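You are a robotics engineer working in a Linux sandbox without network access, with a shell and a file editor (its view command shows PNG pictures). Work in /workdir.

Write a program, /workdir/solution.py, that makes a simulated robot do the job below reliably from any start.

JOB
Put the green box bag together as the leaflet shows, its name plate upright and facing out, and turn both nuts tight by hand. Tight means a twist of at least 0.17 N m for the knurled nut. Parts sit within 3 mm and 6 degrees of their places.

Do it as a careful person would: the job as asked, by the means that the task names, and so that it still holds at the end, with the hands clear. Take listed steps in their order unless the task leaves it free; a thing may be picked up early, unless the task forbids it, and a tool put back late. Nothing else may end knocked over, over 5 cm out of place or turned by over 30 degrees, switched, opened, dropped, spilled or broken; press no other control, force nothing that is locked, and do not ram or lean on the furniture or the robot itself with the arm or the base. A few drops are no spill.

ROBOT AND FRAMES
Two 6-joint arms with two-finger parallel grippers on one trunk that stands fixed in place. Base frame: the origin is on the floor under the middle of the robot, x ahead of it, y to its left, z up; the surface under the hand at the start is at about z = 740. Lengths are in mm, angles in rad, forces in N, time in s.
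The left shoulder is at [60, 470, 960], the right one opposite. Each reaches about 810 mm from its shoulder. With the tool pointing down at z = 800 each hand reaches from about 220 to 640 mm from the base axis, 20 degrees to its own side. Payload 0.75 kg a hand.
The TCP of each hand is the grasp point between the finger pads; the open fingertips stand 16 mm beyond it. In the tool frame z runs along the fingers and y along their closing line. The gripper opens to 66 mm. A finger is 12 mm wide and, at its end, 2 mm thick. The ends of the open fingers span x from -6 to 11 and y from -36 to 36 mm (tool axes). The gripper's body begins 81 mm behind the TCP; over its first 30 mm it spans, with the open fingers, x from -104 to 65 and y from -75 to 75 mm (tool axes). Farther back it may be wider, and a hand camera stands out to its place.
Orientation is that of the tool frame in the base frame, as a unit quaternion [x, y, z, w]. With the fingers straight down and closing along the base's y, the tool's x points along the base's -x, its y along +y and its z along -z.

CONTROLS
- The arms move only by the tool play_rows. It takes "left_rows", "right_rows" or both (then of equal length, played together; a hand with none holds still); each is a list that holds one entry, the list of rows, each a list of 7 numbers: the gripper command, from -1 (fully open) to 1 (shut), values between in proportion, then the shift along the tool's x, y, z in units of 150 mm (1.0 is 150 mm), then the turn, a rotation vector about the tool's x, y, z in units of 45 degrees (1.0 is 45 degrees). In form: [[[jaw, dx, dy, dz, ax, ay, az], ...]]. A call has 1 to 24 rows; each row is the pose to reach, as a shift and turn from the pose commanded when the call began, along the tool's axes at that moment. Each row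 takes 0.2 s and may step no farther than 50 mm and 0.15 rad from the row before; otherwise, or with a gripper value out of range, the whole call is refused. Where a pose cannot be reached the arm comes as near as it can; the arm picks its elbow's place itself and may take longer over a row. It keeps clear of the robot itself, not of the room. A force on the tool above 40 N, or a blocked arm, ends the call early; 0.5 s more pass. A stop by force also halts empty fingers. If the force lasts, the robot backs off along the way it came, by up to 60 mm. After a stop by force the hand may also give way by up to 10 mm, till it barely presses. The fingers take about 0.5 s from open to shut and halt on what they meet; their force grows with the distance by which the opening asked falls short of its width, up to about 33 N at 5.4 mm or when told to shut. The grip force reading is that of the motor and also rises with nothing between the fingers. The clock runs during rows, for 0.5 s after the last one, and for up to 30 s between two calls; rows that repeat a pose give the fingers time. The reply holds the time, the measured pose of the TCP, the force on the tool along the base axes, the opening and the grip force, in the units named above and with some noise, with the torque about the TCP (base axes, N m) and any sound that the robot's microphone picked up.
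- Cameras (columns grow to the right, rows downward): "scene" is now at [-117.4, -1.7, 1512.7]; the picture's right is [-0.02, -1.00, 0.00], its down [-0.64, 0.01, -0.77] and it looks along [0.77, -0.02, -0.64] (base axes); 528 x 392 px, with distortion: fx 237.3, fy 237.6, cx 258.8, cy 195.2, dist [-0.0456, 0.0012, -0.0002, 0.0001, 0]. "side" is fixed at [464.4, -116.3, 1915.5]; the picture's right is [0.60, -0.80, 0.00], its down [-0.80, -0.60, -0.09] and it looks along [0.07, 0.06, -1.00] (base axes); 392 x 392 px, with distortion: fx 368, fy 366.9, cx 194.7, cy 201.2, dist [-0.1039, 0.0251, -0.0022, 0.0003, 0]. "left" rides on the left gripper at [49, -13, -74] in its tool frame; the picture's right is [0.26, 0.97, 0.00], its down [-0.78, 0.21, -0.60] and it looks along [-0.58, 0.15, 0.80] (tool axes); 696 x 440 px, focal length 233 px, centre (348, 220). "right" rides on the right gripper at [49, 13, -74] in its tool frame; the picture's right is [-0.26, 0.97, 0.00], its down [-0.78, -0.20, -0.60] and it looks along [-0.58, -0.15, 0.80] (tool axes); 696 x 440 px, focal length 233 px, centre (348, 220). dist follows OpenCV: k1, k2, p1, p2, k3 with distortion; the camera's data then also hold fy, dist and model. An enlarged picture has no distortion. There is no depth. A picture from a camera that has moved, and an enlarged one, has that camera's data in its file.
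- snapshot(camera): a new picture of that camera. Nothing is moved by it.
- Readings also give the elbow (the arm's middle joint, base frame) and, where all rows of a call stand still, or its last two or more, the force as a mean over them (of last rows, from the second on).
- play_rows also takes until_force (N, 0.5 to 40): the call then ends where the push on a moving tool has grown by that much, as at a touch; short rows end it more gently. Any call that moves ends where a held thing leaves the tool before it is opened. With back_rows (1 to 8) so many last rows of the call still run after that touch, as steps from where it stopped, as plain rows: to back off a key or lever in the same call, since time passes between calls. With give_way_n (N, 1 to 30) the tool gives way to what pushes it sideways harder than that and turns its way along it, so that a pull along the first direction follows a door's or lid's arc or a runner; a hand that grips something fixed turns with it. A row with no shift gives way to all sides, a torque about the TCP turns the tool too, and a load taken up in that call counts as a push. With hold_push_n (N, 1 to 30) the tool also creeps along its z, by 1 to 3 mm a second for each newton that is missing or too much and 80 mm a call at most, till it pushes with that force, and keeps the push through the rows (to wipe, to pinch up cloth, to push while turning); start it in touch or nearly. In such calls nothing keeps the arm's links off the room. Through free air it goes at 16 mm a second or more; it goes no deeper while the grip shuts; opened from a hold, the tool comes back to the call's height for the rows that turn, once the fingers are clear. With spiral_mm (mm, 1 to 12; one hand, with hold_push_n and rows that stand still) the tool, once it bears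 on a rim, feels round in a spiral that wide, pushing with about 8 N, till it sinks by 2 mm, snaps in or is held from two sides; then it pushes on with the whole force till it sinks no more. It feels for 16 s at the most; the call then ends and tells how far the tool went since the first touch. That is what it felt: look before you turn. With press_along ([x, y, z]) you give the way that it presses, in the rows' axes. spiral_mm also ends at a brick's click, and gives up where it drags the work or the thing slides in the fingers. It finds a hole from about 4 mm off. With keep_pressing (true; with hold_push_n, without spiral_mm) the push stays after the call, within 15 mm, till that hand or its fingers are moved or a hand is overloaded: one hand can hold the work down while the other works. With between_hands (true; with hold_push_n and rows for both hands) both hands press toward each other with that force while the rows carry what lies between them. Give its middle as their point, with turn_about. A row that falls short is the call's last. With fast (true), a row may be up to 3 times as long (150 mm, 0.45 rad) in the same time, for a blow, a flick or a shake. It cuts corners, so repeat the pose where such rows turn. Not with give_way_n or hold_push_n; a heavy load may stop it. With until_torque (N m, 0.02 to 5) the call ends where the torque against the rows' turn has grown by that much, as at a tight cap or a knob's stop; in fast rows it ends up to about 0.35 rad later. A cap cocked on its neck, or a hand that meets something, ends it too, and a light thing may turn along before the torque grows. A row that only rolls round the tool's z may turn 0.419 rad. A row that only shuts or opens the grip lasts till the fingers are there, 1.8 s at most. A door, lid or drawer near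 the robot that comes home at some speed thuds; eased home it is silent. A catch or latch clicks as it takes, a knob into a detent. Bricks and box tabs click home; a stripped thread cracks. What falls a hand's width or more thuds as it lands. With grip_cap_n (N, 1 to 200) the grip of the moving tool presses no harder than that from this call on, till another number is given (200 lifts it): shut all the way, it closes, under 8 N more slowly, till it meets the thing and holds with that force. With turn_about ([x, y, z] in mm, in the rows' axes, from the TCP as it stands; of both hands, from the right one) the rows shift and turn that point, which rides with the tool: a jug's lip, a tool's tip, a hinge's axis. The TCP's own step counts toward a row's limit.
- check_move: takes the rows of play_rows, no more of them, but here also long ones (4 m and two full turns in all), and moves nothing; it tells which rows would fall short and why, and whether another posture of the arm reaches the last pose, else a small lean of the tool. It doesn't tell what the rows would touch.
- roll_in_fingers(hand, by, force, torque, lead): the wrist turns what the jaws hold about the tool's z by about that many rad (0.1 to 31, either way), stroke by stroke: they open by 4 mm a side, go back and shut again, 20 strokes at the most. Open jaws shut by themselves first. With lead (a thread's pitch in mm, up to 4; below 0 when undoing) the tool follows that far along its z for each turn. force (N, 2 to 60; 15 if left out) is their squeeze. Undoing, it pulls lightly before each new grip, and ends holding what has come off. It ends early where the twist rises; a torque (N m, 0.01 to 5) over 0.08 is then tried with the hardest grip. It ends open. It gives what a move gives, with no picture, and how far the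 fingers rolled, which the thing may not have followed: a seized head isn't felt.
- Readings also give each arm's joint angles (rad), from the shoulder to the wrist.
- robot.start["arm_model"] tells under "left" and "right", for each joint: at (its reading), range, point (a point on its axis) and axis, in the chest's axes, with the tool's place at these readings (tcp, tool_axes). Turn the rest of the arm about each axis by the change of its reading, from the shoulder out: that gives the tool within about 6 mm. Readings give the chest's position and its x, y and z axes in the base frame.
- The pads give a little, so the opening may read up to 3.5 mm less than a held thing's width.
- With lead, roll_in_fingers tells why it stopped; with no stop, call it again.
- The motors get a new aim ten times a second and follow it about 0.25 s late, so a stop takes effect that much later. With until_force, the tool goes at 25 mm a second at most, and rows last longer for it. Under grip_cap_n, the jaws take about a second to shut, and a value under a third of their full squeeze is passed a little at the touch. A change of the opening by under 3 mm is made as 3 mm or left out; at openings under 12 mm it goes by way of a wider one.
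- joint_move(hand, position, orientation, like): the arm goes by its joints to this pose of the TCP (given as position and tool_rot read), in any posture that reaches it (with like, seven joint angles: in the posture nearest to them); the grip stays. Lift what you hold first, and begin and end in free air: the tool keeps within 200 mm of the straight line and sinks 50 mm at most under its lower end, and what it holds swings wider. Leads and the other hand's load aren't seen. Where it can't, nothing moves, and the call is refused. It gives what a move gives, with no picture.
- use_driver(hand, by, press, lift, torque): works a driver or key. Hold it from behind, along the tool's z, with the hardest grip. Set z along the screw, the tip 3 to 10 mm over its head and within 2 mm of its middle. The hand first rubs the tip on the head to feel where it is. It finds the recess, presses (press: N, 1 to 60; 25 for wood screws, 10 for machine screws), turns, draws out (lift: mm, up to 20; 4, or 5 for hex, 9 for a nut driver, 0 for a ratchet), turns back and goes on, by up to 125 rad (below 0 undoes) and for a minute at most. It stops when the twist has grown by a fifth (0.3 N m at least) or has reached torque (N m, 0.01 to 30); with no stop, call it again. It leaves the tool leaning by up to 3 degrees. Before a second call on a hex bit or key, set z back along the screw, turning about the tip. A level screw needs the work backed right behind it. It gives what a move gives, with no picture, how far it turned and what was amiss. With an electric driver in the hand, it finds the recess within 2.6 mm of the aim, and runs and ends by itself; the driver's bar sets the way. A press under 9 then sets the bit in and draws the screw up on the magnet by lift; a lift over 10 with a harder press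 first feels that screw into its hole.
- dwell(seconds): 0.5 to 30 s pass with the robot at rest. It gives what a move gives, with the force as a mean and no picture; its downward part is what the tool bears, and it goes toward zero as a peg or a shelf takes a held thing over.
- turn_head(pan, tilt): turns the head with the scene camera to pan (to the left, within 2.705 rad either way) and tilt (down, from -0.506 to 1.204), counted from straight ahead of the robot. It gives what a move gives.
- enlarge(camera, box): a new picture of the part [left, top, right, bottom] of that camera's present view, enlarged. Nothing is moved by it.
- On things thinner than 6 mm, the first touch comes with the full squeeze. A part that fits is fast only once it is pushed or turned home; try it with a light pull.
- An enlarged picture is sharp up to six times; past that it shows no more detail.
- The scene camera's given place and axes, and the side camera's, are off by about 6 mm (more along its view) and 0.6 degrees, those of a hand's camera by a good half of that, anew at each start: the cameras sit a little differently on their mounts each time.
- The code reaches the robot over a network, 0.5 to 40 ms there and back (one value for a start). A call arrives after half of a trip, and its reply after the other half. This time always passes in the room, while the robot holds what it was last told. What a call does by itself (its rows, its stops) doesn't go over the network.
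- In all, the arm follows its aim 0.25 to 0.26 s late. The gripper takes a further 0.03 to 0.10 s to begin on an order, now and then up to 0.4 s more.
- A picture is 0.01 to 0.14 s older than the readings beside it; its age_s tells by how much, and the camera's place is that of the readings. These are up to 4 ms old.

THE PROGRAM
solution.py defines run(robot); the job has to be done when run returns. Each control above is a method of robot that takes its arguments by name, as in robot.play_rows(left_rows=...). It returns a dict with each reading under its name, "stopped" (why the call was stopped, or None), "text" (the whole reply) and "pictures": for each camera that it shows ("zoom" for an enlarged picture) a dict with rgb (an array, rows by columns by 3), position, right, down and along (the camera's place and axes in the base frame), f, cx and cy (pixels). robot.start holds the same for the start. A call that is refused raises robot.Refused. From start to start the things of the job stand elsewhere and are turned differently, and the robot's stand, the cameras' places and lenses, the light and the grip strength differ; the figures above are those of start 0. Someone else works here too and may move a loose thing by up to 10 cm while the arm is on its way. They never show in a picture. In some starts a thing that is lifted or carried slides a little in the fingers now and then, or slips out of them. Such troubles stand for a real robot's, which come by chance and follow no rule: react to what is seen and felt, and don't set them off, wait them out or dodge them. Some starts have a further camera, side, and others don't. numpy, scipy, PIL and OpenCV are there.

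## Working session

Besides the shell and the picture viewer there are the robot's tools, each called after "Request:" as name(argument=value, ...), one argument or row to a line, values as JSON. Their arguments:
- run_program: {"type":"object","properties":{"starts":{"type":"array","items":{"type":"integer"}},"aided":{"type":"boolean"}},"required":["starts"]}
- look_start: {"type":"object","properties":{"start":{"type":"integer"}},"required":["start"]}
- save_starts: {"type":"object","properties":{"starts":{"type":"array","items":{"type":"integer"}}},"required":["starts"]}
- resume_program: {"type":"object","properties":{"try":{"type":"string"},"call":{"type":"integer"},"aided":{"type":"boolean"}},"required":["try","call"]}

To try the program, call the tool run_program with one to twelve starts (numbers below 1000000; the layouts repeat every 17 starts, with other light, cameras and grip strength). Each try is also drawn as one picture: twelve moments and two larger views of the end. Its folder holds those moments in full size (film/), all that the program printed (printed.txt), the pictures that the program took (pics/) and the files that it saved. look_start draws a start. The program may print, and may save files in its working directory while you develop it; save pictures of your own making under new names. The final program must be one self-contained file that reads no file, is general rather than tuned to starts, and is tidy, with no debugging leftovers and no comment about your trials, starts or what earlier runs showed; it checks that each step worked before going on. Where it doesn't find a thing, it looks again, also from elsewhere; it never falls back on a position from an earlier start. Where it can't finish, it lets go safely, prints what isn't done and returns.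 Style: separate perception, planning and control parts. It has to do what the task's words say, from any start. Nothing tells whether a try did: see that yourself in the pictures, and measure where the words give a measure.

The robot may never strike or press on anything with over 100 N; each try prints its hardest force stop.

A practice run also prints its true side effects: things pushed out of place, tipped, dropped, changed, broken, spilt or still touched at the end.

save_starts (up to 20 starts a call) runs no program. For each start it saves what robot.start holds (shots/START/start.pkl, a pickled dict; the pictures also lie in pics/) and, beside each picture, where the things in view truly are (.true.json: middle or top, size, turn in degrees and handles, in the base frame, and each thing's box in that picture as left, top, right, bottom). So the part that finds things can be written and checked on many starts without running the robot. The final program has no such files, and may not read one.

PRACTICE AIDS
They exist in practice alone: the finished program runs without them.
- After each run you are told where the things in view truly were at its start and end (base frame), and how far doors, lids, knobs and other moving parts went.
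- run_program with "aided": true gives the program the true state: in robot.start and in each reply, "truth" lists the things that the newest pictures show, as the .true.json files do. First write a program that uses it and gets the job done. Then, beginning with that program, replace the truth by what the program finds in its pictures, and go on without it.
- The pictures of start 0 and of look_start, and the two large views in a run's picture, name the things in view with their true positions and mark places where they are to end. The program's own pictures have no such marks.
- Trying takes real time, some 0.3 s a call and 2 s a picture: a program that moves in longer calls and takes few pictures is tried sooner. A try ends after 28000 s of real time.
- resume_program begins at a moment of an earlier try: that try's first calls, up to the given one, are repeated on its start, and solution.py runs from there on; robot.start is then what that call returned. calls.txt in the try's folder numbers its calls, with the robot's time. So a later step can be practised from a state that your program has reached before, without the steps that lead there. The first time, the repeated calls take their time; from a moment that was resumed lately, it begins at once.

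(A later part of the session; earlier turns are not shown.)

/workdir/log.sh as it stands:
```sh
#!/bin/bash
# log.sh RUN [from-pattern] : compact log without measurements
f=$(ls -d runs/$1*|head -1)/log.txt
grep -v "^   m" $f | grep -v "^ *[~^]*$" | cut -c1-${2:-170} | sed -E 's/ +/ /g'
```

Request:
run_program(
  starts=[21,22,23,24,25,26,27,28],
)

```text
start 21: the program ran to its end; ended at 2365 s after 1377 calls; force stops 0; side effects: none; picture: runs/038_start21/film.png
truly, at the start (base frame, mm): bag lining middle [594.0, 210.0, 788.0], turned 16.0 degrees; divider middle [466.0, 395.0, 791.0], turned -98.0 degrees; divider middle [457.0, 327.0, 791.0], turned -98.0 degrees; mirror panel middle [447.0, 256.0, 790.0], turned -98.0 degrees; name plate middle [437.0, 189.0, 762.0], turned -98.0 degrees; bag rim middle [566.0, -291.0, 757.0], turned -75.0 degrees; bag handle middle [701.0, -203.0, 776.0], turned 84.0 degrees; leather washer middle [565.0, 55.0, 744.0], turned -76.0 degrees; leather washer middle [548.0, -98.0, 744.0], turned 128.0 degrees; knurled nut middle [261.0, 43.0, 751.0], turned 165.0 degrees; knurled nut middle [263.0, 230.0, 751.0], turned 172.0 degrees; box bag middle [466.0, 0.0, 807.0], turned -90.0 degrees; panel holder middle [452.0, 294.0, 752.0], turned -98.0 degrees; rim rest middle [566.0, -291.0, 747.0], turned -75.0 degrees
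truly, at the end (base frame, mm): bag lining middle [254.0, 19.0, 797.0], turned 86.0 degrees; divider middle [256.0, 53.0, 798.0], turned -3.0 degrees; divider middle [252.0, -15.0, 798.0], turned -4.0 degrees; mirror panel middle [254.0, 19.0, 797.0], turned -93.0 degrees; name plate middle [216.0, 23.0, 826.0], turned -94.0 degrees; bag rim middle [255.0, 21.0, 847.0], turned -94.0 degrees; bag handle middle [254.0, 21.0, 887.0], turned -94.0 degrees; leather washer middle [260.0, 115.0, 860.0], turned -166.0 degrees; leather washer middle [248.0, -74.0, 860.0], turned 135.0 degrees; knurled nut middle [260.0, 115.0, 876.0], turned -164.0 degrees; knurled nut middle [405.0, 30.0, 751.0], turned 70.0 degrees
Setback: the left hand doesn't see the lining
Setback: the left arm was stopped: stopped in row 5 (left hand): the held thing left the tool; the commanded pose is now the measured one
Setback: the right hand gets no proper hold of the nut 2
Setback: the right hand gets no proper hold of the nut 2
Setback: the right hand gets no proper hold of the nut 2
Setback: the nut 2 isn't held the way that was planned
Setback: the nut 2 isn't held the way that was planned
Setback: the nut 2 isn't held the way that was planned
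Setback: the nut 2 isn't held the way that was planned
Not done: tighten the nut 2

start 22: the program ran to its end; ended at 1671 s after 1033 calls; force stops 0; side effects: none; picture: runs/038_start22/film.png
truly, at the start (base frame, mm): bag lining middle [608.0, 251.0, 788.0], turned 93.0 degrees; divider middle [469.0, 488.0, 791.0], turned -82.0 degrees; divider middle [478.0, 421.0, 791.0], turned -82.0 degrees; mirror panel middle [488.0, 350.0, 790.0], turned -82.0 degrees; name plate middle [497.0, 282.0, 762.0], turned -82.0 degrees; bag rim middle [485.0, -254.0, 757.0], turned -107.0 degrees; bag handle middle [618.0, -158.0, 776.0], turned -79.0 degrees; leather washer middle [685.0, -225.0, 744.0], turned -77.0 degrees; leather washer middle [557.0, -4.0, 744.0], turned -163.0 degrees; knurled nut middle [481.0, 215.0, 751.0], turned 162.0 degrees; knurled nut middle [328.0, 241.0, 751.0], turned -159.0 degrees; panel holder middle [483.0, 387.0, 752.0], turned -82.0 degrees; box bag middle [466.0, 50.0, 807.0], turned -90.0 degrees
truly, at the end (base frame, mm): bag lining middle [260.0, 11.0, 796.0], turned -95.0 degrees; divider middle [263.0, 45.0, 798.0], turned -5.0 degrees; divider middle [257.0, -24.0, 798.0], turned -5.0 degrees; mirror panel middle [260.0, 10.0, 797.0], turned -95.0 degrees; name plate middle [223.0, 14.0, 825.0], turned -95.0 degrees; bag rim middle [260.0, 12.0, 847.0], turned 85.0 degrees; bag handle middle [260.0, 11.0, 886.0], turned 85.0 degrees; leather washer middle [252.0, -84.0, 860.0], turned -94.0 degrees; leather washer middle [269.0, 105.0, 860.0], turned 137.0 degrees; knurled nut middle [252.0, -84.0, 876.0], turned 50.0 degrees; knurled nut middle [269.0, 106.0, 875.0], turned -174.0 degrees
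Setback: the left hand doesn't see the nut 1
Done: the bag is put together, and both nuts are tight

start 23: the program ran to its end; ended at 1590 s after 862 calls; force stops 0; side effects: none; picture: runs/038_start23/film.png
truly, at the start (base frame, mm): bag lining middle [600.0, 43.0, 788.0], turned -101.0 degrees; divider middle [550.0, 381.0, 791.0], turned -101.0 degrees; divider middle [537.0, 314.0, 791.0], turned -101.0 degrees; mirror panel middle [524.0, 243.0, 790.0], turned -101.0 degrees; name plate middle [512.0, 176.0, 762.0], turned -101.0 degrees; bag rim middle [526.0, -354.0, 757.0], turned -86.0 degrees; bag handle middle [286.0, -89.0, 776.0], turned -87.0 degrees; leather washer middle [642.0, -166.0, 744.0], turned 48.0 degrees; leather washer middle [379.0, -247.0, 744.0], turned 67.0 degrees; knurled nut middle [380.0, -74.0, 751.0], turned 72.0 degrees; knurled nut middle [365.0, 197.0, 751.0], turned -173.0 degrees; box bag middle [466.0, -50.0, 807.0], turned -90.0 degrees; panel holder middle [531.0, 281.0, 752.0], turned -101.0 degrees; rim rest middle [526.0, -354.0, 747.0], turned -86.0 degrees
truly, at the end (base frame, mm): bag lining middle [261.0, 12.0, 797.0], turned -91.0 degrees; divider middle [262.0, 46.0, 798.0], turned -2.0 degrees; divider middle [260.0, -23.0, 798.0], turned -1.0 degrees; mirror panel middle [260.0, 11.0, 797.0], turned -91.0 degrees; name plate middle [223.0, 13.0, 825.0], turned -91.0 degrees; bag rim middle [262.0, 13.0, 847.0], turned 89.0 degrees; bag handle middle [261.0, 12.0, 887.0], turned -91.0 degrees; leather washer middle [263.0, 107.0, 860.0], turned 19.0 degrees; leather washer middle [259.0, -83.0, 860.0], turned -114.0 degrees; knurled nut middle [259.0, -83.0, 876.0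], turned -162.0 degrees; knurled nut middle [264.0, 107.0, 876.0], turned -141.0 degrees
Done: the bag is put together, and both nuts are tight

start 24: the program ran to its end; ended at 1664 s after 924 calls; force stops 1, the hardest at 40 N; side effects: none; picture: runs/038_start24/film.png
truly, at the start (base frame, mm): bag lining middle [291.0, 301.0, 788.0], turned 169.0 degrees; divider middle [571.0, 272.0, 791.0], turned -99.0 degrees; divider middle [560.0, 205.0, 791.0], turned -99.0 degrees; mirror panel middle [549.0, 134.0, 790.0], turned -99.0 degrees; name plate middle [539.0, 67.0, 762.0], turned -99.0 degrees; bag rim middle [373.0, -364.0, 757.0], turned -88.0 degrees; bag handle middle [684.0, -414.0, 776.0], turned 132.0 degrees; leather washer middle [646.0, -161.0, 744.0], turned 144.0 degrees; knurled nut middle [331.0, -49.0, 751.0], turned 102.0 degrees; knurled nut middle [445.0, 186.0, 751.0], turned 162.0 degrees; box bag middle [466.0, -100.0, 807.0], turned -90.0 degrees; panel holder middle [555.0, 171.0, 752.0], turned -99.0 degrees; rim rest middle [373.0, -364.0, 747.0], turned -88.0 degrees
truly, at the end (base frame, mm): bag lining middle [262.0, 12.0, 797.0], turned 88.0 degrees; divider middle [264.0, 46.0, 798.0], turned -3.0 degrees; divider middle [261.0, -23.0, 798.0], turned -2.0 degrees; mirror panel middle [262.0, 11.0, 797.0], turned 88.0 degrees; name plate middle [225.0, 13.0, 825.0], turned -92.0 degrees; bag rim middle [262.0, 12.0, 847.0], turned -92.0 degrees; bag handle middle [262.0, 11.0, 887.0], turned -92.0 degrees; leather washer middle [266.0, 106.0, 860.0], turned 139.0 degrees; leather washer middle [259.0, -84.0, 860.0], turned -163.0 degrees; knurled nut middle [259.0, -83.0, 876.0],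 turned 116.0 degrees; knurled nut middle [266.0, 107.0, 876.0], turned -155.0 degrees; rim rest middle [372.0, -364.0, 747.0], turned -88.0 degrees
Setback: the right arm was stopped: stopped in row 13 (right hand): the held thing left the tool; the commanded pose is now the measured one
Setback: the right arm was stopped: stopped in row 1 (right hand): the force on the tool passed its limit at 40 N (the readings are from after the stop); the commanded pose is now the measured one
Done: the bag is put together, and both nuts are tight

start 25: the program ran to its end; ended at 1594 s after 949 calls; force stops 0; side effects: none; picture: runs/038_start25/film.png
truly, at the start (base frame, mm): bag lining middle [666.0, 189.0, 788.0], turned 89.0 degrees; divider middle [475.0, 242.0, 791.0], turned -90.0 degrees; divider middle [475.0, 174.0, 791.0], turned -90.0 degrees; mirror panel middle [475.0, 102.0, 790.0], turned -90.0 degrees; name plate middle [475.0, 34.0, 762.0], turned -90.0 degrees; bag rim middle [468.0, -419.0, 757.0], turned -64.0 degrees; bag handle middle [610.0, -421.0, 776.0], turned 89.0 degrees; leather washer middle [379.0, -188.0, 744.0], turned -98.0 degrees; leather washer middle [231.0, -283.0, 744.0], turned -81.0 degrees; knurled nut middle [421.0, 9.0, 751.0], turned 5.0 degrees; knurled nut middle [353.0, 19.0, 751.0], turned -105.0 degrees; box bag middle [466.0, -150.0, 807.0], turned -90.0 degrees; panel holder middle [475.0, 140.0, 752.0], turned -90.0 degrees; rim rest middle [468.0, -419.0, 747.0], turned -64.0 degrees
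truly, at the end (base frame, mm): bag lining middle [247.0, 0.0, 797.0], turned 86.0 degrees; divider middle [250.0, 33.0, 798.0], turned -4.0 degrees; divider middle [245.0, -35.0, 798.0], turned -4.0 degrees; mirror panel middle [247.0, -1.0, 797.0], turned -94.0 degrees; name plate middle [209.0, 2.0, 825.0], turned -94.0 degrees; bag rim middle [247.0, 1.0, 847.0], turned -94.0 degrees; bag handle middle [247.0, 0.0, 886.0], turned 86.0 degrees; leather washer middle [254.0, 95.0, 860.0], turned -129.0 degrees; leather washer middle [240.0, -95.0, 860.0], turned -177.0 degrees; knurled nut middle [241.0, -95.0, 876.0], turned 96.0 degrees; knurled nut middle [254.0, 95.0, 876.0], turned 58.0 degrees
Done: the bag is put together, and both nuts are tight

start 26: the program ran to its end; ended at 1691 s after 959 calls; force stops 0; side effects: none; picture: runs/038_start26/film.png
truly, at the start (base frame, mm): bag lining middle [583.0, 89.0, 788.0], turned 88.0 degrees; divider middle [485.0, 336.0, 791.0], turned -86.0 degrees; divider middle [490.0, 268.0, 791.0], turned -86.0 degrees; mirror panel middle [495.0, 196.0, 790.0], turned -86.0 degrees; name plate middle [500.0, 128.0, 762.0], turned -86.0 degrees; bag rim middle [410.0, -346.0, 757.0], turned -98.0 degrees; bag handle middle [644.0, -423.0, 776.0], turned -163.0 degrees; leather washer middle [633.0, -89.0, 744.0], turned -86.0 degrees; leather washer middle [390.0, -173.0, 744.0], turned 104.0 degrees; knurled nut middle [333.0, 175.0, 751.0], turned 145.0 degrees; knurled nut middle [419.0, 167.0, 751.0], turned 116.0 degrees; box bag middle [466.0, -100.0, 807.0], turned -90.0 degrees; rim rest middle [410.0, -346.0, 747.0], turned -98.0 degrees; panel holder middle [492.0, 234.0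, 752.0], turned -86.0 degrees
truly, at the end (base frame, mm): bag lining middle [284.0, 6.0, 797.0], turned 89.0 degrees; divider middle [285.0, 40.0, 798.0], turned -1.0 degrees; divider middle [284.0, -28.0, 798.0], turned -1.0 degrees; mirror panel middle [285.0, 6.0, 797.0], turned -91.0 degrees; name plate middle [246.0, 6.0, 826.0], turned -92.0 degrees; bag rim middle [284.0, 6.0, 847.0], turned -91.0 degrees; bag handle middle [284.0, 5.0, 886.0], turned -92.0 degrees; leather washer middle [287.0, 100.0, 860.0], turned -93.0 degrees; leather washer middle [281.0, -90.0, 860.0], turned -73.0 degrees; knurled nut middle [287.0, 100.0, 876.0], turned 128.0 degrees; knurled nut middle [281.0, -89.0, 876.0], turned -117.0 degrees
Setback: the right arm was stopped: stopped in row 6 (right hand): the held thing left the tool; the commanded pose is now the measured one
Done: the bag is put together, and both nuts are tight

start 27: the program ran to its end; ended at 1620 s after 918 calls; force stops 0; side effects: none; picture: runs/038_start27/film.png
truly, at the start (base frame, mm): bag lining middle [644.0, 156.0, 788.0], turned -78.0 degrees; divider middle [536.0, 372.0, 791.0], turned -104.0 degrees; divider middle [519.0, 306.0, 791.0], turned -104.0 degrees; mirror panel middle [501.0, 236.0, 790.0], turned -104.0 degrees; name plate middle [484.0, 170.0, 762.0], turned -104.0 degrees; bag rim middle [518.0, -327.0, 757.0], turned -98.0 degrees; bag handle middle [679.0, -148.0, 776.0], turned -104.0 degrees; leather washer middle [319.0, -112.0, 744.0], turned -81.0 degrees; leather washer middle [390.0, -217.0, 744.0], turned 101.0 degrees; knurled nut middle [397.0, 160.0, 751.0], turned -116.0 degrees; knurled nut middle [281.0, 201.0, 751.0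], turned 102.0 degrees; panel holder middle [511.0, 273.0, 752.0], turned -104.0 degrees; box bag middle [516.0, -50.0, 807.0], turned -90.0 degrees; rim rest middle [518.0, -327.0, 747.0], turned -98.0 degrees
truly, at the end (base frame, mm): bag lining middle [247.0, 6.0, 797.0], turned -93.0 degrees; divider middle [248.0, 39.0, 798.0], turned -3.0 degrees; divider middle [245.0, -29.0, 798.0], turned -3.0 degrees; mirror panel middle [247.0, 5.0, 797.0], turned -92.0 degrees; name plate middle [209.0, 8.0, 825.0], turned -93.0 degrees; bag rim middle [247.0, 7.0, 847.0], turned 87.0 degrees; bag handle middle [246.0, 6.0, 886.0], turned -93.0 degrees; leather washer middle [242.0, -89.0, 860.0], turned 100.0 degrees; leather washer middle [251.0, 101.0, 860.0], turned -26.0 degrees; knurled nut middle [242.0, -89.0, 876.0], turned 162.0 degrees; knurled nut middle [252.0, 101.0, 876.0], turned -19.0 degrees
Done: the bag is put together, and both nuts are tight

start 28: the program ran to its end; ended at 740 s after 363 calls; force stops 0; side effects: none; picture: runs/038_start28/film.png
truly, at the start (base frame, mm): bag lining middle [684.0, 226.0, 788.0], turned -148.0 degrees; divider middle [513.0, 377.0, 791.0], turned -82.0 degrees; divider middle [522.0, 309.0, 791.0], turned -82.0 degrees; mirror panel middle [531.0, 238.0, 790.0], turned -82.0 degrees; name plate middle [540.0, 171.0, 762.0], turned -82.0 degrees; bag rim middle [540.0, -338.0, 757.0], turned -96.0 degrees; bag handle middle [710.0, -345.0, 776.0], turned -108.0 degrees; leather washer middle [655.0, -116.0, 744.0], turned 101.0 degrees; leather washer middle [288.0, -291.0, 744.0], turned -151.0 degrees; knurled nut middle [332.0, 84.0, 751.0], turned 61.0 degrees; knurled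 nut middle [324.0, 281.0, 751.0], turned 122.0 degrees; box bag middle [516.0, -50.0, 807.0], turned -90.0 degrees; panel holder middle [526.0, 276.0, 752.0], turned -82.0 degrees; rim rest middle [540.0, -338.0, 747.0], turned -96.0 degrees
truly, at the end (base frame, mm): bag lining middle [257.0, 14.0, 797.0], turned 90.0 degrees; divider middle [513.0, 377.0, 791.0], turned -82.0 degrees; divider middle [522.0, 309.0, 791.0], turned -82.0 degrees; mirror panel middle [531.0, 238.0, 790.0], turned -82.0 degrees; name plate middle [540.0, 171.0, 762.0], turned -82.0 degrees; bag rim middle [540.0, -338.0, 757.0], turned -96.0 degrees; bag handle middle [710.0, -345.0, 776.0], turned -108.0 degrees; leather washer middle [655.0, -116.0, 744.0], turned 101.0 degrees; leather washer middle [288.0, -291.0, 744.0], turned -151.0 degrees; knurled nut middle [391.0, 244.0, 751.0], turned 90.0 degrees; knurled nut middle [324.0, 281.0, 751.0], turned 122.0 degrees
Setback: the lining isn't seen in its place
Setback: no hand gets at the lining
Setback: no hand gets at the lining
Setback: no hand gets at the lining
Setback: the lining isn't seen in its place
Setback: the lining isn't seen in its place
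Setback: no hand gets at the lining
Not done: fit the lining, fit the divider 1, fit the divider 2, fit the mirror, fit the plate, fit the rim, fit the handle, fit the washer 1, fit the washer 2, fit the nut 1, fit the nut 2, tighten the nut 1, tighten the nut 2
```

```bash
cd /workdir && ./log.sh 038_start28 | grep -v "settle\|_sinks_to\|review_table\|move_by\|_take_anew\|SOUND\|likely_spots" | head -50; grep -n "lining" runs/038_start28/log.txt | grep "^[0-9]*:   m" | awk '{print $2,$3,$4,$5,$6,$7,$8,$9,$10,$11,$12,$13}' | sed -n 15,50p
```

```text
 READ plate scene camera c 8 [0] True
== survey c2-33 8s () t=56 clock 50.7 
 relay c36-36 1s nut 1 picks 471 left lean 0 pinch [ 0. 0. 10.5] w25 cost 0.0 goal [400. 245. 740.] tilt 0 yaw 30
 take c36-49 0s nut 1 left lean 0 gap 23.0 off [-0.5 0.14 -0.77 -0.53 -0.69 -0.02]
 set_down c49-57 0s left F [1.0, -1.1, -2.0]
 take c63-74 1s bag right lean 5 gap 26.4 off [-0.9 -0. -0.5 0. -0.22 -0. ]
 set_down c74-81 1s right F [0.6, 0.9, -1.4]
== bring_bag c33-87 13s () t=158 clock 145.8 
 relay c90-90 3s lining picks 30 left lean 20 pinch [-78. 0. 78.] w3 cost 3.5 goal [365. 385. 740.] tilt 0 yaw -30
 take c90-102 1s lining left lean 20 gap 1.6 off [-1.88 -0.21 -1.19 0.02 -1.07 0.02]
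 set_down c102-112 3s left F [1.4, -0.7, -1.3]
 take c117-129 1s lining left lean 0 gap 50.2 off [-2.4 -1.86 0.6 1.45 -1.17 0.36]
== _seating c129-129 0s left lean 0 pinch [ 0. 0. 86.] w61 cost 2.2 goal [0. 0. 0.] slip 1.0 1.9
 _engage c132-150 2s True height 76.8
 height_in_bag c159-166 1s lining None
Setback: the lining isn't seen in its place
 height_in_bag c171-178 1s lining None
 identify c205-205 6s lining True [266. 13. 842.] tilt 180 yaw 90 unread set() m1.99 e0.93 t180 | m1.66 e0.66 t175 | m1.56 e0.42 t45
 push c205-205 0s lining None None 
Setback: no hand gets at the lining
 height_in_bag c210-217 1s lining None
 identify c244-244 6s lining True [266. 13. 841.] tilt 180 yaw 90 unread set() m1.98 e0.95 t180 | m1.79 e0.77 t175 | m1.73 e0.73 t176
 push c244-244 0s lining None None 
Setback: no hand gets at the lining
 height_in_bag c249-256 1s lining None
 identify c283-283 6s lining True [266. 13. 841.] tilt 179 yaw 90 unread set() m1.98 e0.96 t179 | m1.67 e0.68 t174 | m1.67 e0.65 t174
 push c283-283 0s lining None None 
Setback: no hand gets at the lining
 height_in_bag c288-295 1s lining -1.8
 height_in_bag c295-302 1s lining None
Setback: the lining isn't seen in its place
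 height_in_bag c307-314 1s lining -1.8
 height_in_bag c314-321 1s lining None
Setback: the lining isn't seen in its place
 height_in_bag c326-333 1s lining None
 identify c361-361 6s lining True [266. 13. 840.] tilt 178 yaw 90 unread set() m1.94 e0.91 t178 | m1.76 e0.75 t175 | m1.70 e0.70 t174
 push c361-361 0s lining None None 
Setback: no hand gets at the lining
Not done: fit the lining, fit the divider 1, fit the divider 2, fit the mirror, fit the plate, fit the rim, fit the handle, fit the washer 1, fit the washer 2, fit the nu
m92 c112 left f387 lining 0.90 1.0 -1.4 -2.3 0.1 -0.1 0.2
m94 c120 left f356 lining 0.93 -0.4 -0.1 -0.6 -0.1 -0.0 0.0
m95 c125 left f335 lining 0.91 0.0 0.0 -0.2 -0.1 0.0 0.0
m96 c129 left f296 lining 0.79 1.7 -1.9 -1.7 -1.5 -1.0 -0.4
m97 c129 left f296 lining 0.80 3.3 -0.1 -2.1 -0.4 0.0 0.2
m98 c129 left f296 lining 0.80 3.6 0.4 -2.3 -0.1 0.1 0.2
m102 c131 scene f1587 lining 0.91 -0.1 4.2 -0.0 2.1 0.5 0.1
m104 c132 left f307 lining 0.88 0.1 -0.2 -0.1 -0.2 0.0 0.1
m106 c138 scene f1587 lining 0.86 -0.6 0.2 -1.5 0.2 0.4 0.2
m107 c139 left f305 lining 0.50 0.0 0.0 0.0 0.0 0.0 0.0
m108 c139 left f305 lining 0.91 1.6 -1.3 -3.5 -0.9 0.7 0.4
m110 c141 scene f1587 lining 0.87 -1.5 1.9 1.2 0.9 -0.1 -0.1
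m111 c142 left f313 lining 0.90 0.3 -0.1 -0.2 -0.1 0.1 0.0
m115 c144 scene f1587 lining 0.87 -0.3 0.2 0.2 0.0 -0.0 -0.0
m116 c145 left f312 lining 0.90 0.1 -0.1 -0.1 -0.1 0.0 0.0
m118 c149 scene f1587 lining 0.95 0.5 -2.1 -0.3 -1.1 -1.1 0.0
m121 c150 left f311 lining 0.90 0.7 0.1 0.3 0.1 -0.2 0.0
m123 c166 left f385 lining 0.65 -0.3 1.2 -1.7 0.4 -0.1 0.0
m124 c166 left f385 lining 0.64 -0.3 1.2 -1.8 0.4 -0.1 0.0
m127 c178 left f384 lining 0.64 -0.3 1.1 -1.8 0.3 -0.2 0.1
m128 c178 left f384 lining 0.64 -0.2 1.1 -1.8 0.4 -0.2 0.1
m131 c217 left f386 lining 0.64 -0.3 1.2 -1.8 0.3 -0.2 0.0
m132 c217 left f386 lining 0.63 -0.3 1.1 -1.8 0.4 -0.2 0.1
m135 c256 left f384 lining 0.64 -0.3 1.2 -1.7 0.4 -0.2 0.1
m136 c256 left f384 lining 0.64 -0.2 1.2 -1.7 0.4 -0.2 0.1
m139 c295 left f385 lining 0.65 -0.3 1.2 -1.8 0.4 -0.2 0.1
m141 c302 left f381 lining 0.63 -0.2 1.1 -1.8 0.4 -0.2 0.1
m142 c302 left f381 lining 0.62 -0.1 1.1 -1.8 0.4 -0.3 0.1
m147 c314 left f383 lining 0.65 -0.2 1.2 -1.8 0.4 -0.2 0.1
m149 c321 left f380 lining 0.63 -0.3 1.1 -1.8 0.4 -0.1 0.0
m150 c321 left f380 lining 0.63 -0.2 1.1 -1.8 0.4 -0.2 0.0
m153 c333 left f382 lining 0.65 -0.2 1.3 -1.8 0.4 -0.2 0.0
m154 c333 left f382 lining 0.64 -0.2 1.3 -1.8 0.5 -0.2 0.0
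```

```bash
cd /workdir && cat src/h_eyes.py
```

```text
# =============================================================================
# Perception: taking pictures and keeping the world up to date
# =============================================================================

# How a thing may have moved unseen: a swing round the closing line of the fingers, and a doubt.
SLIDES = [(0.0, spread(3, 0, 0, 2)), (0.0, spread(18, 0, 0, 10))]
SLIPS = [(0.0, np.array([1.5, 0.3, 1.5, 0.02, 0.04, 0.02]))] + [
    (swing * DEG, np.array([5, 0.5, 5, 0.03, 0.15, 0.03])) for swing in (0, 22, -22, 44, -44, 66, -66, 88, -88)]


class Eyes:
    def __init__(self, link, world, pictures):
        self.link, self.world = link, world
        self.whole = {camera: Picture(camera, pictures[camera]) for camera in ("scene", *HANDS)}
        self.unread = {"plate"}

    def picture(self, camera, points=None, margin=8.0):
        """A new picture, enlarged as far as the points and a margin (mm) round them allow."""
        whole = self.whole[camera]
        eye = self.world.place(whole.camera)
        low, size = np.zeros(2), whole.size
        if points is not None:
            depth = apply(inverse(eye), points)[:, 2]
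            pixels = whole.pixels(eye, points)
            seen = (depth > 20) & whole.holds(pixels, -60)
            if seen.any():
                border = (margin * whole.f / depth[seen])[:, None]
                corners = np.clip([(pixels[seen] - border).min(0), (pixels[seen] + border).max(0)], 0, whole.size)
                size = whole.size * np.clip(((corners[1] - corners[0]) / whole.size).max(), 1 / 6, 1)
                low = np.clip(corners.mean(0) - size / 2, 0, whole.size - size)
        if size[0] > 0.9 * whole.size[0]:
            data = self.link.call("snapshot", camera=camera)["pictures"][camera]
        else:
            data = self.link.call("enlarge", camera=camera, box=np.r_[low, low + size].tolist())["pictures"]["zoom"]
        return Picture(camera, data, self.world.readings())

    def table_pictures(self):
        return [self.picture("scene", np.vstack([box((215, 750), ys, (TABLE,)), box((720,), ys, (TABLE + 90,))]), 0)
                for ys in ((-20, 520), (-520, 20))]

    def outline(self, names):
        return np.vstack([apply(place, shape.cloud) for shape, place in self.world.bodies(names)])

    # --- things whose place is known ------------------------------------------------------------------------

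    def _track(self, picture, name):
        """Measures a thing. If it doesn't fit well where it was, it may have slid: on the table, or in the fingers."""
        world, parent = self.world, self.world.parent[name]
        if parent in HANDS:
            slides, about = SLIPS, world.place(parent) @ pose(PAD)
        else:
            slides, about = () if parent == "bag" else SLIDES, pose(world.place(name)[:3, 3])
        spins = kind_of(name).is_round and abs(world.place(name)[:3, 2] @ about[:3, 2]) > 0.9
        start = world.snapshot()
        share = world.measure(picture, name)
        best = share or 0.0, world.snapshot()
        for swing, slide in slides:
            if share is None or best[0] > (0.68 if swing else 0.8):
                break
            world.restore(start)
            world.local[name] = pose(PAD, rot_y(swing)) @ pose(-PAD) @ world.local[name]
            world.shake(parent if parent in STOCK else name, slide * [1, 1, 1, 1, 1, not spins], about)
            wider = world.measure(picture, name) or 0.0
            if wider > max(best[0] + 0.08, 0.72 if swing or best[0] >= ENOUGH_EDGES else 0.63):
                best = wider, world.snapshot()
        world.restore(best[1])
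        return best[0] >= ENOUGH_EDGES

    def _read(self, picture, name):
        """Tells which way round a part is from what its face shows, unless that is settled."""
        if name in self.unread:
            flip, settled = READERS[name](picture, self.world, name)
            if flip is not None:
                self.world.flip(name, flip)
            if settled:
                self.unread.remove(name)

    def _read_anew(self, name, pictures):
        if name in READERS:
            self.unread.add(name)
        for picture in pictures[::-1]:
            with self.world.as_in(picture):
                self._read(picture, name)

    def look(self, camera, names, points=None, also=()):
        """Measures the things, and in passing some more, in one picture; returns those that were seen."""
        doubt = max(np.sqrt(np.trace(self.world.doubt(camera + " camera", name)[:3, :3])) for name in names)
        picture = self.picture(camera, self.outline(names) if points is None else points, 6 + 3 * doubt)
        seen = {name for name in names if self._track(picture, name)}
        for name in seen:
            self._read(picture, name)
        return seen | {name for name in also if (self.world.measure(picture, name) or 0) >= ENOUGH_EDGES}

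    def height_in_bag(self, name, picture):
        """How far above its seat a picture shows a part; None if it doesn't show it there."""
        world = self.world
        with world.as_in(picture):
            self._track(picture, "bag")
            saved = world.snapshot()
            for up, tilt in ((1.5, 0.7), (9, 2)):
                world.put(name, SEATS[name], spread(0.7, up, tilt, 0.5), "bag")
                if (world.measure(picture, name) or 0) > 0.65:
                    self._read_anew(name, [picture])
                    return world.local[name][2, 3] - SEATS[name][2, 3]
        world.restore(saved)
        return None

    # --- things that stand somewhere on the table -----------------------------------------------------------

    def _confirm(self, camera, name, place):
        """Takes a closer picture of a guess, and keeps it if the edges bear it out."""
        world, saved = self.world, self.world.snapshot()
        world.put(name, place, spread(4, 0.1, 0.1, 0.1 if kind_of(name).is_round else 3))
        telling = list(world.load_of(name)) if name in STOCK else []
        if self.look(camera, [*telling, name]) & set(telling or [name]):
            return True
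        world.restore(saved)
        return False

    def _search(self, camera, pictures):
        """Searches some pictures of the table for all that isn't known and should be standing upright."""
        world = self.world
        for name in THINGS:
            if not world.knows(name) and not world.in_bag(name) and name not in world.upset:
                overview = Overview(pictures, world, world.things())
                any(self._confirm(camera, name, place) for place in guesses(overview, name, world.load_of(name)))

    def _gone(self, pictures, name):
        """The bag is checked by its edges, the mirror (which has no colour of its own) only from close by."""
        if name == "bag":
            return not self.look("scene", [name])
        others = [thing for thing in self.world.things() if thing not in (name, *self.world.load_of(name))]
        return name != "mirror" and Overview(pictures, self.world, others).score(self.world.bodies([name])) < 0.22

    def review_table(self):
        """Looks over the table with the scene camera, and searches for what has moved or is missing."""
        world, pictures = self.world, self.table_pictures()
        gone = [name for name in world.things() if world.parent[name] in (None, *STOCK) and self._gone(pictures, name)]
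        for name in {world.parent[name] or name for name in gone}:
            world.forget(name)
        self._search("scene", pictures)

    def look_about(self, hand):
        """Measures all that a hand's camera shows, which also teaches the arm's errors, and searches for the rest."""
        picture = self.picture(hand)
        for name in [hand, *self.world.things()]:
            if name not in STOCK:
                self.world.measure(picture, name)
        self._search(hand, [picture])
        return picture

    # --- things that may lie anyhow -------------------------------------------------------------------------

    def _pose_search(self, name, pictures):
        views = []
        for picture in pictures:
            with self.world.as_in(picture):
                views.append(Evidence(picture, self.world))
        return PoseSearch(name, views, apply(self.world.last_place[name], kind_of(name).shape.middle))

    def likely_spots(self, name, pictures):
        """Where the middle of a lost part may be, the likeliest first."""
        search = self._pose_search(name, pictures)
        places = search.best(3, by_middle=True)
        scores = search.score(places, 1.2)
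        return search.middles(places[scores > max(0.4 * scores.max(), 0.05)])

    def _fit_guess(self, name, pictures):
        """Fits a part to some pictures; returns the mean share of its edges that are there, and what else speaks
        for the fit: that it explains many edges, and that it cuts into nothing."""
        world, shares, extent, signs = self.world, [], 1.0, 0.0
        for picture in pictures[::-1]:
            with world.as_in(picture):
                share = world.measure(picture, name)
                if share is not None:
                    shares, extent = shares + [share], extent + share * world.edges(picture, name).extent
                signs += 0.15 * hole_shows(picture, world, name) if name in NUTS else 0.0
        others = self.outline([thing for thing in world.things() if thing != name] or [name])
        overlap = -kind_of(name).shape.distance(apply(inverse(world.place(name)), others), -2.0) - 2
        return np.mean(shares or [0.0]), signs + 0.15 * np.log(extent) - 0.05 * overlap

    def identify(self, name, pictures, least):
        """Makes out how a lost part lies from some close pictures; keeps the best fit if it is at least so good."""
        world, kind, search = self.world, kind_of(name), self._pose_search(name, pictures)
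        start = world.snapshot()
        best = -np.inf, 0.0, start
        for place, doubt, favour in search.guesses():
            world.restore(start)
            world.put(name, place, np.full(6, 1e-3))
            world.shake(name, doubt, pose(search.middles(place)))
            fit, signs = self._fit_guess(name, pictures)
            merit = fit + signs + favour + 0.2 * search.score(world.place(name)) / len(pictures) + 0.02 * place[2, 2]
            best = max(best, (merit, fit, world.snapshot()), key=lambda one: one[0])
        world.restore(best[2] if best[1] >= least else start)
        if world.knows(name):
            world.upset.discard(name)
            self._choose_flip(name, pictures)
            self._bed(name)
        return world.knows(name)

    def _bed(self, name):
        """A part that is found nearly flat on the table lies right on it."""
        place, shape = self.world.place(name), kind_of(name).shape
        faces = np.vstack([place[:3, :3].T, -place[:3, :3].T])
        top = faces[faces[:, 2].argmax()]
        flat = on_table(shape, nudged(place, np.r_[0, 0, 0, np.cross(top, UP)]))
        if top[2] > np.cos(3.5 * DEG) and abs(apply(flat, shape.middle)[2] - apply(place, shape.middle)[2]) < 3:
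            self.world.know(name, flat, spread(50, 0.3, 0.5, 50))

    def _choose_flip(self, name, pictures):
        """A flat part likely lies the way round that is nearest to how it was; its face may tell better."""
        world, kind = self.world, kind_of(name)
        if kind.is_flat:
            changes = inverse(world.last_place[name]) @ world.place(name) @ kind.flips
            likeness = np.trace(changes[:, :3, :3], axis1=1, axis2=2) + 2 * changes[:, 2, 2] - norm(changes[:, :3, 3]) / 60
            world.flip(name, kind.flips[likeness.argmax()])
        self._read_anew(name, pictures)
```

```bash
cd /workdir && for r in runs/037* runs/038*; do echo $r; grep -B3 "height_in_bag" $r/log.txt | grep -v "^--" | awk '/height_in_bag/{printf "%s=%s | ", nm, last; next} /^   m/{nm=$5; if ($6 ~ /^[12]$/) last=$7; else last=$6}' | cut -c1-250; echo; done; cat v.py | head -60; cat src/e_edges.py
```

```text
runs/037_start20
lining=0.69 | divider=0.93 | divider=0.95 | mirror=0.99 | plate=0.98 | rim=0.97 | handle=0.87 | washer=0.93 | washer=0.92 | nut=0.55 | 

runs/038_start21
lining=0.68 | divider=1.00 | divider=0.97 | mirror=1.00 | plate=0.96 | rim=0.94 | handle=0.81 | washer=0.93 | washer=0.92 | nut=0.69 | nut=0.93 | nut=0.56 | 

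runs/038_start22
lining=0.65 | divider=0.98 | divider=0.97 | mirror=1.00 | plate=0.96 | rim=0.96 | handle=0.82 | washer=0.91 | washer=0.92 | 

runs/038_start23
lining=0.71 | divider=0.95 | divider=0.95 | mirror=1.00 | plate=0.95 | rim=0.93 | handle=0.85 | washer=0.88 | washer=0.92 | 

runs/038_start24
lining=0.73 | divider=0.98 | divider=0.94 | mirror=0.99 | plate=0.96 | rim=0.27 | rim=0.96 | handle=0.86 | washer=0.95 | washer=0.95 | 

runs/038_start25
lining=0.66 | divider=0.96 | divider=0.95 | mirror=0.99 | plate=0.96 | rim=0.98 | handle=0.86 | washer=0.96 | washer=0.95 | 

runs/038_start26
lining=0.83 | divider=0.97 | divider=0.97 | mirror=1.00 | plate=0.95 | rim=0.96 | handle=0.19 | handle=0.88 | washer=0.88 | washer=0.92 | 

runs/038_start27
lining=0.67 | divider=1.00 | divider=0.98 | mirror=0.97 | plate=0.94 | rim=0.94 | handle=0.83 | washer=0.96 | washer=0.97 | 

runs/038_start28
lining=0.64 | lining=0.64 | lining=0.63 | lining=0.64 | lining=0.65 | lining=0.62 | lining=0.65 | lining=0.63 | lining=0.64 | 

# v.py RUN cols scale m12 c34 ...   (m: measurement overlay after; b: before; c: plain picture at call)
from dev import *
load_src(globals(),'i');R=Run(sys.argv[1],globals());sc=float(sys.argv[3]);ims=[]
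for a in sys.argv[4:]:
    n=int(a[1:])
    if a[0]=='c': ims.append(overlay(R.world(0),R.picture(n),[],sc,text=a))
    elif a[0]=='a':
        c=R.meas[n]['call'];ms=[k for k,M in enumerate(R.meas) if M['call']==c];ims.append(R.show(ms[-1],sc,True,[R.meas[k]['name'] for k in ms]))
    else: ims.append(R.show(n,sc,a[0]=='m'))
sheet(ims,cols=int(sys.argv[2]))


# =============================================================================
# Perception: the edges of a known shape in a picture
# =============================================================================

class Picture:
    """A picture without distortion, from the named camera, with the arms' readings at the time."""

    def __init__(self, camera, data, readings=None):
        rgb = np.ascontiguousarray(data["rgb"][..., :3])
        self.camera, self.readings = camera + " camera", readings
        self.f, self.centre = float(data["f"]), np.array([data["cx"], data["cy"]], float) - 0.5
        if "dist" in data:
            lens = np.array([[self.f, 0, self.centre[0]], [0, data["fy"], self.centre[1]], [0, 0, 1]])
            plain = np.array([[self.f, 0, self.centre[0]], [0, self.f, self.centre[1]], [0, 0, 1]])
            rgb = cv2.undistort(rgb, lens, np.asarray(data["dist"], float), None, plain)
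        self.smooth = cv2.GaussianBlur(rgb.astype(np.float32), (0, 0), 0.7)
        self.size = np.array(rgb.shape[1::-1])
        axes = np.array([data["right"], data["down"], data["along"]], float).T
        self.given = pose(data["position"], Rotation.from_matrix(axes).as_matrix())

    def pixels(self, eye, points):
        local = apply(inverse(eye), points)
        return self.centre + self.f * local[..., :2] / np.maximum(local[..., 2:], 1.0)

    def holds(self, pixels, margin=3):
        return ((pixels > margin) & (pixels < self.size - 1 - margin)).all(-1)

    def colours(self, pixels):
        """Colours at a table (two axes) of pixels."""
        return cv2.remap(self.smooth, np.ascontiguousarray(pixels, np.float32), None, cv2.INTER_LINEAR,
                         borderMode=cv2.BORDER_REPLICATE)


def cast(bodies, origin, rays, skip=-1):
    """First hits of rays on (shape, pose) bodies, skipping pieces of the first: t, material and normal."""
    first, material, normal = np.full(len(rays), np.inf), np.zeros(len(rays), int), np.zeros((len(rays), 3))
    for shape, place in bodies:
        t, m, n = shape.cast(apply(inverse(place), origin), rays @ place[:3, :3], skip)
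        nearer, skip = t < first, -1
        first[nearer], material[nearer], normal[nearer] = t[nearer], m[nearer], n[nearer] @ place[:3, :3].T
    return first, material, normal


class Edges:
    """Sample points on those edges of the first body that a picture should show, with the change of tone across
    each, and how far each moves across itself (pixels) as the body shifts and turns."""

    def __init__(self, picture, eye, bodies, most=350):
        shape, place = bodies[0]
        origin, axes = eye[:3, 3], place[:3, :3]
        index, near, far, across, outline = shape.edges_seen_from(apply(inverse(place), origin))
        points = apply(place, shape.at[index])
        depth = (points - origin) @ eye[:3, 2]
        span = shape.length[index] * norm(np.cross(shape.along[index] @ axes.T, unit(points - origin)))
        span *= picture.f / np.maximum(depth, 1) * (picture.holds(picture.pixels(eye, points)) & (depth > 25))
        spacing = max(3.0, span.sum() / (2.5 * most))
        pick = np.flatnonzero(np.diff(np.floor(np.cumsum(span) / spacing), prepend=0) > 0)
        index, points, depth, outline = index[pick], points[pick], depth[pick], outline[pick]
        near, far, across = near[pick] @ axes.T, far[pick] @ axes.T, across[pick] @ axes.T
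        aside = across * (1.5 * depth / picture.f)[:, None]
        rays = np.vstack([points + aside, points, points - aside]) - origin
        t, material, normal = cast(bodies, origin, rays, np.tile(shape.piece[index], 3))
        hidden_by = (1 - t.reshape(3, -1)) * norm(points - origin)
        seen = (hidden_by[1] < 0.6) & (hidden_by.max(0) < 1.0 + 6 * norm(aside))
        inner = shape.inner[index]
        outer = np.where(outline, material[:len(index)], np.where(shape.outer[index] >= 0, shape.outer[index], inner))
        change = TONES[outer] - TONES[inner]
        shading = 0.5 * (np.where(outline, normal[:len(index), 2], far[:, 2]) - near[:, 2])
        change[:, 2] = np.where(inner == outer, shading * MATTE[inner], change[:, 2])
        self.picture, self.points, self.change, self.extent = picture, points[seen], change[seen], spacing * seen.sum()
        self.same, self.scale = (inner == outer)[seen], picture.f / depth[seen]
        grazed = shape.sharp[index] & (np.sum(near * unit(origin - points), 1) < 0.5)
        self.faint = self.same | ((inner == MATERIAL["brass"]) & (grazed | (outer == MATERIAL["black"])))[seen]
        self.pixels = picture.pixels(eye, self.points)
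        tangent = unit(picture.pixels(eye, self.points + 0.1 * shape.along[index[seen]] @ axes.T) - self.pixels)
        self.normal = tangent[:, ::-1] * [1, -1]
        outward = picture.pixels(eye, self.points + 0.1 * across[seen]) - self.pixels
        self.normal *= np.sign(np.sum(self.normal * outward, 1))[:, None]
        flat = (self.pixels - picture.centre) / picture.f
        slope = (np.c_[self.normal, -np.sum(self.normal * flat, 1)] * self.scale[:, None]) @ eye[:3, :3].T
        self.rows = np.c_[slope, np.cross(self.points - place[:3, 3], slope)]

    def __len__(self):
        return len(self.points)

    def doubt(self, covariance):
        """How unsure (pixels) the place of each sample is."""
        return np.sqrt(np.sum(self.rows @ covariance * self.rows, 1))

    def profiles(self, reach):
        """For each sample and each offset across it (pixels): how well an edge there fits, and its exact offset."""
        offsets = np.arange(-reach - 3, reach + 4)
        line = self.pixels[:, None] + offsets[None, :, None] * self.normal[:, None]
        tangent = self.normal[:, None, ::-1] * [1, -1]
        strip = sum(self.picture.colours(line + k * tangent) for k in (-2.4, -1.2, 0, 1.2, 2.4)) / 5
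        steep = norm(strip[:, 2:] - strip[:, :-2])
        before, here, after = steep[:, 1:-3], steep[:, 2:-2], steep[:, 3:-1]
        peak = (here >= before) & (here > after)
        exact = offsets[3:-3] + peak * 0.5 * (after - before) / (np.abs(2 * here - before - after) + 1e-6)
        contrast = np.maximum(here - 2.5, 0) / (strip[:, 3:-3].mean(2) + 30)
        tones = tone(strip)
        found = (tones[:, 6:] + tones[:, 5:-1] - tones[:, :-6] - tones[:, 1:-5]) / 2
        stress = np.where(self.same[:, None], [0.0, 0.0, 1.0], [1.0, 1.0, 0.06])
        size = np.sum(self.change ** 2 * stress, 1)
        part = np.sum(found * (self.change * stress)[:, None], 2) / (size[:, None] + 1e-6)
        agree = np.where(self.same[:, None], np.clip(0.3 + part * 4, 0, 0.8), np.clip(part * 2.5, 0.03, 1))
        agree = np.where(size[:, None] < 0.03, 0.5, agree)
        return peak * agree * contrast / (contrast + 0.06) * self.picture.holds(line[:, 3:-3], 1), exact

    def search(self, covariance, pull):
        """The step that best puts the samples on edges, out of those that the covariance and the pull toward the
        expected pose allow; by rounds of random trials that close in."""
        information = np.linalg.inv(covariance)
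        reach = int(np.clip(3.5 * self.doubt(covariance).max(), 8, 130))
        scores = self.profiles(reach)[0].astype(np.float32)
        rng, mean, first_cell = np.random.default_rng(0), np.zeros(6), np.arange(len(self)) * scores.shape[1]
        covariance = covariance * 2
        for _ in range(9):
            blur = np.clip(0.25 * np.median(self.doubt(covariance)), 1.0, 8.0)
            soft = scores.copy()
            for k in range(1, min(int(2.5 * blur), reach) + 1):
                fade = np.float32(np.exp(-0.5 * (k / blur) ** 2))
                soft[:, k:] = np.maximum(soft[:, k:], fade * scores[:, :-k])
                soft[:, :-k] = np.maximum(soft[:, :-k], fade * scores[:, k:])
            soft[:, [0, -1]] = 0
            trials = rng.multivariate_normal(mean, covariance, 1500, method="eigh", check_valid="ignore")
            trials[0] = mean
            cells = np.clip(trials @ self.rows.T + reach + 0.5, 0, 2 * reach).astype(int)
            merit = 150 * soft.ravel()[cells + first_cell].mean(1)
            merit += trials @ pull - 0.5 * np.sum(trials @ information * trials, 1)
            best = trials[np.argsort(-merit)[:40]]
            mean = best[:15].mean(0)
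            covariance = 0.9 * (best - mean).T @ (best - mean) / len(best) + 0.1 * covariance
        return mean

    def refine(self, covariance, pull, width):
        """Least squares on the edges within a width (pixels) of the samples: the step, what the edges tell about
        the pose (information), and the share of the samples that lie on an edge."""
        scores, exact = self.profiles(int(3 * width) + 3)
        noise = np.hypot(0.4, 0.12 * self.scale)
        window, step = np.hypot(width, noise)[:, None], np.zeros(6)
        for _ in range(6):
            chance = scores * np.exp(-0.5 * ((exact - (self.rows @ step)[:, None]) / window) ** 2)
            target = np.sum(chance ** 3 * exact, 1) / (np.sum(chance ** 3, 1) + 1e-12)
            weight = chance.max(1) / (6 * noise ** 2)
            told = self.rows.T @ (self.rows * weight[:, None])
            step = np.linalg.solve(np.linalg.inv(covariance) + told, pull + self.rows.T @ (weight * target))
        return step, told, np.average(chance.max(1) > 0.15, weights=np.where(self.faint, 0.25, 1.0))
```

```bash
cd /workdir && python3 v.py 038_start28 2 1.0 m123 c166 && cat dev.py | head -70
```

```text
import glob,json,pickle,sys,time,os
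import numpy as np, cv2
from PIL import Image
np.set_printoptions(precision=2,suppress=True,linewidth=170)
def load_src(g,upto='y'):
    for f in sorted(glob.glob('/workdir/src/*.py')):
        if os.path.basename(f)[0]<=upto: exec(compile(open(f).read(),f,'exec'),g)
def rundir(run): return glob.glob(f'/workdir/runs/{run}' if '_' in run else f'/workdir/runs/{run}_*')[0]
def picdata(run,n):
    f=n if isinstance(n,str) else glob.glob(rundir(run)+f'/pics/{n:03d}_*.png')[0]
    d=json.load(open(f[:-4]+'.json'));d['rgb']=np.array(Image.open(f).convert('RGB'));return d
def dots(im,px,col,scale,r=1.0):
    for p in px: cv2.circle(im,tuple(int(round(v*16)) for v in np.clip((p+.5)*scale-.5,-999,9999)),int(16*r),col,-1,cv2.LINE_AA,4)
def overlay(world,picture,names,scale=1.5,rot=True,text=''):
    im=cv2.resize(np.clip(picture.smooth,0,255).astype(np.uint8),None,fx=scale,fy=scale,interpolation=cv2.INTER_CUBIC)
    for n in names:
        if n not in world.local: continue
        e=world.edges(picture,n)
        if not len(e): continue
        s,x=e.profiles(4);good=(s*np.exp(-.5*(x/1.4)**2)).max(1)>0.15
        dots(im,e.pixels[good],(0,255,255),scale);dots(im,e.pixels[~good],(255,0,255),scale)
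    if rot and picture.camera!='scene camera': im=np.ascontiguousarray(im[::-1,::-1])
    cv2.putText(im,text,(4,14),0,.5,(255,255,0),1)
    return im
def sheet(ims,out='/workdir/pics/m.png',cols=2):
    w=max(i.shape[1] for i in ims);h=max(i.shape[0] for i in ims)
    M=np.zeros((h*((len(ims)+cols-1)//cols),w*cols,3),np.uint8)
    for k,i in enumerate(ims): M[k//cols*h:k//cols*h+i.shape[0],k%cols*w:k%cols*w+i.shape[1]]=i
    Image.fromarray(M).save(out)
def layout(s):
    T={}
    for f in glob.glob(f'/workdir/shots/{s%17}/pics/*.true.json'):
        for t in json.load(open(f))['things']: T[(t['name'],tuple(t['centre']))]=t
    return list(T.values())
class Run:
    """logged run: pictures by call number, measurements"""
    def __init__(s,run,g):
        s.dir=rundir(run);s.g=g;d=pickle.load(open(s.dir+'/dev.pkl','rb'));s.log=d['log'];s.meas=d['meas']
        s.calls=[k for k,(n,a,r) in enumerate(s.log) if n in('snapshot','enlarge')]
        s.files=[f for f in sorted(glob.glob(s.dir+'/pics/*.png'),key=lambda f:int(os.path.basename(f).split('_')[0])) if not os.path.basename(f).startswith('000_')]
        s.files=s.files[len(s.files)-len(s.calls):]
    def data(s,call):
        call=max(c for c in s.calls if c<=call);n,a,r=s.log[call];d=dict(list(r['pictures'].values())[0])
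        d['rgb']=np.array(Image.open(s.files[s.calls.index(call)]).convert('RGB'));return a['camera'],d
    def picture(s,call): return s.g['Picture'](*s.data(call))
    def world(s,m,after=False):
        M=s.meas[m];w=s.g['World'](np.eye(4));st=M['before']
        w.restore((M['after'] if after else st[:3])+(np.diag(st[3].astype(float)) if st[3].ndim==1 else st[3].astype(float),));w.joints=dict(M['joints']);w.gap=dict(M['gap']);w.shapes['lining']=s.g['lining_shape'](round(M.get('lw',61),1));return w
    def show(s,m,scale=1.0,after=True,names=None):
        M=s.meas[m];return overlay(s.world(m,after),s.picture(M['call']),names or [M['name']],scale,text=f"m{m} c{M['call']} {M['name']} {M['share']}"[:34])
```

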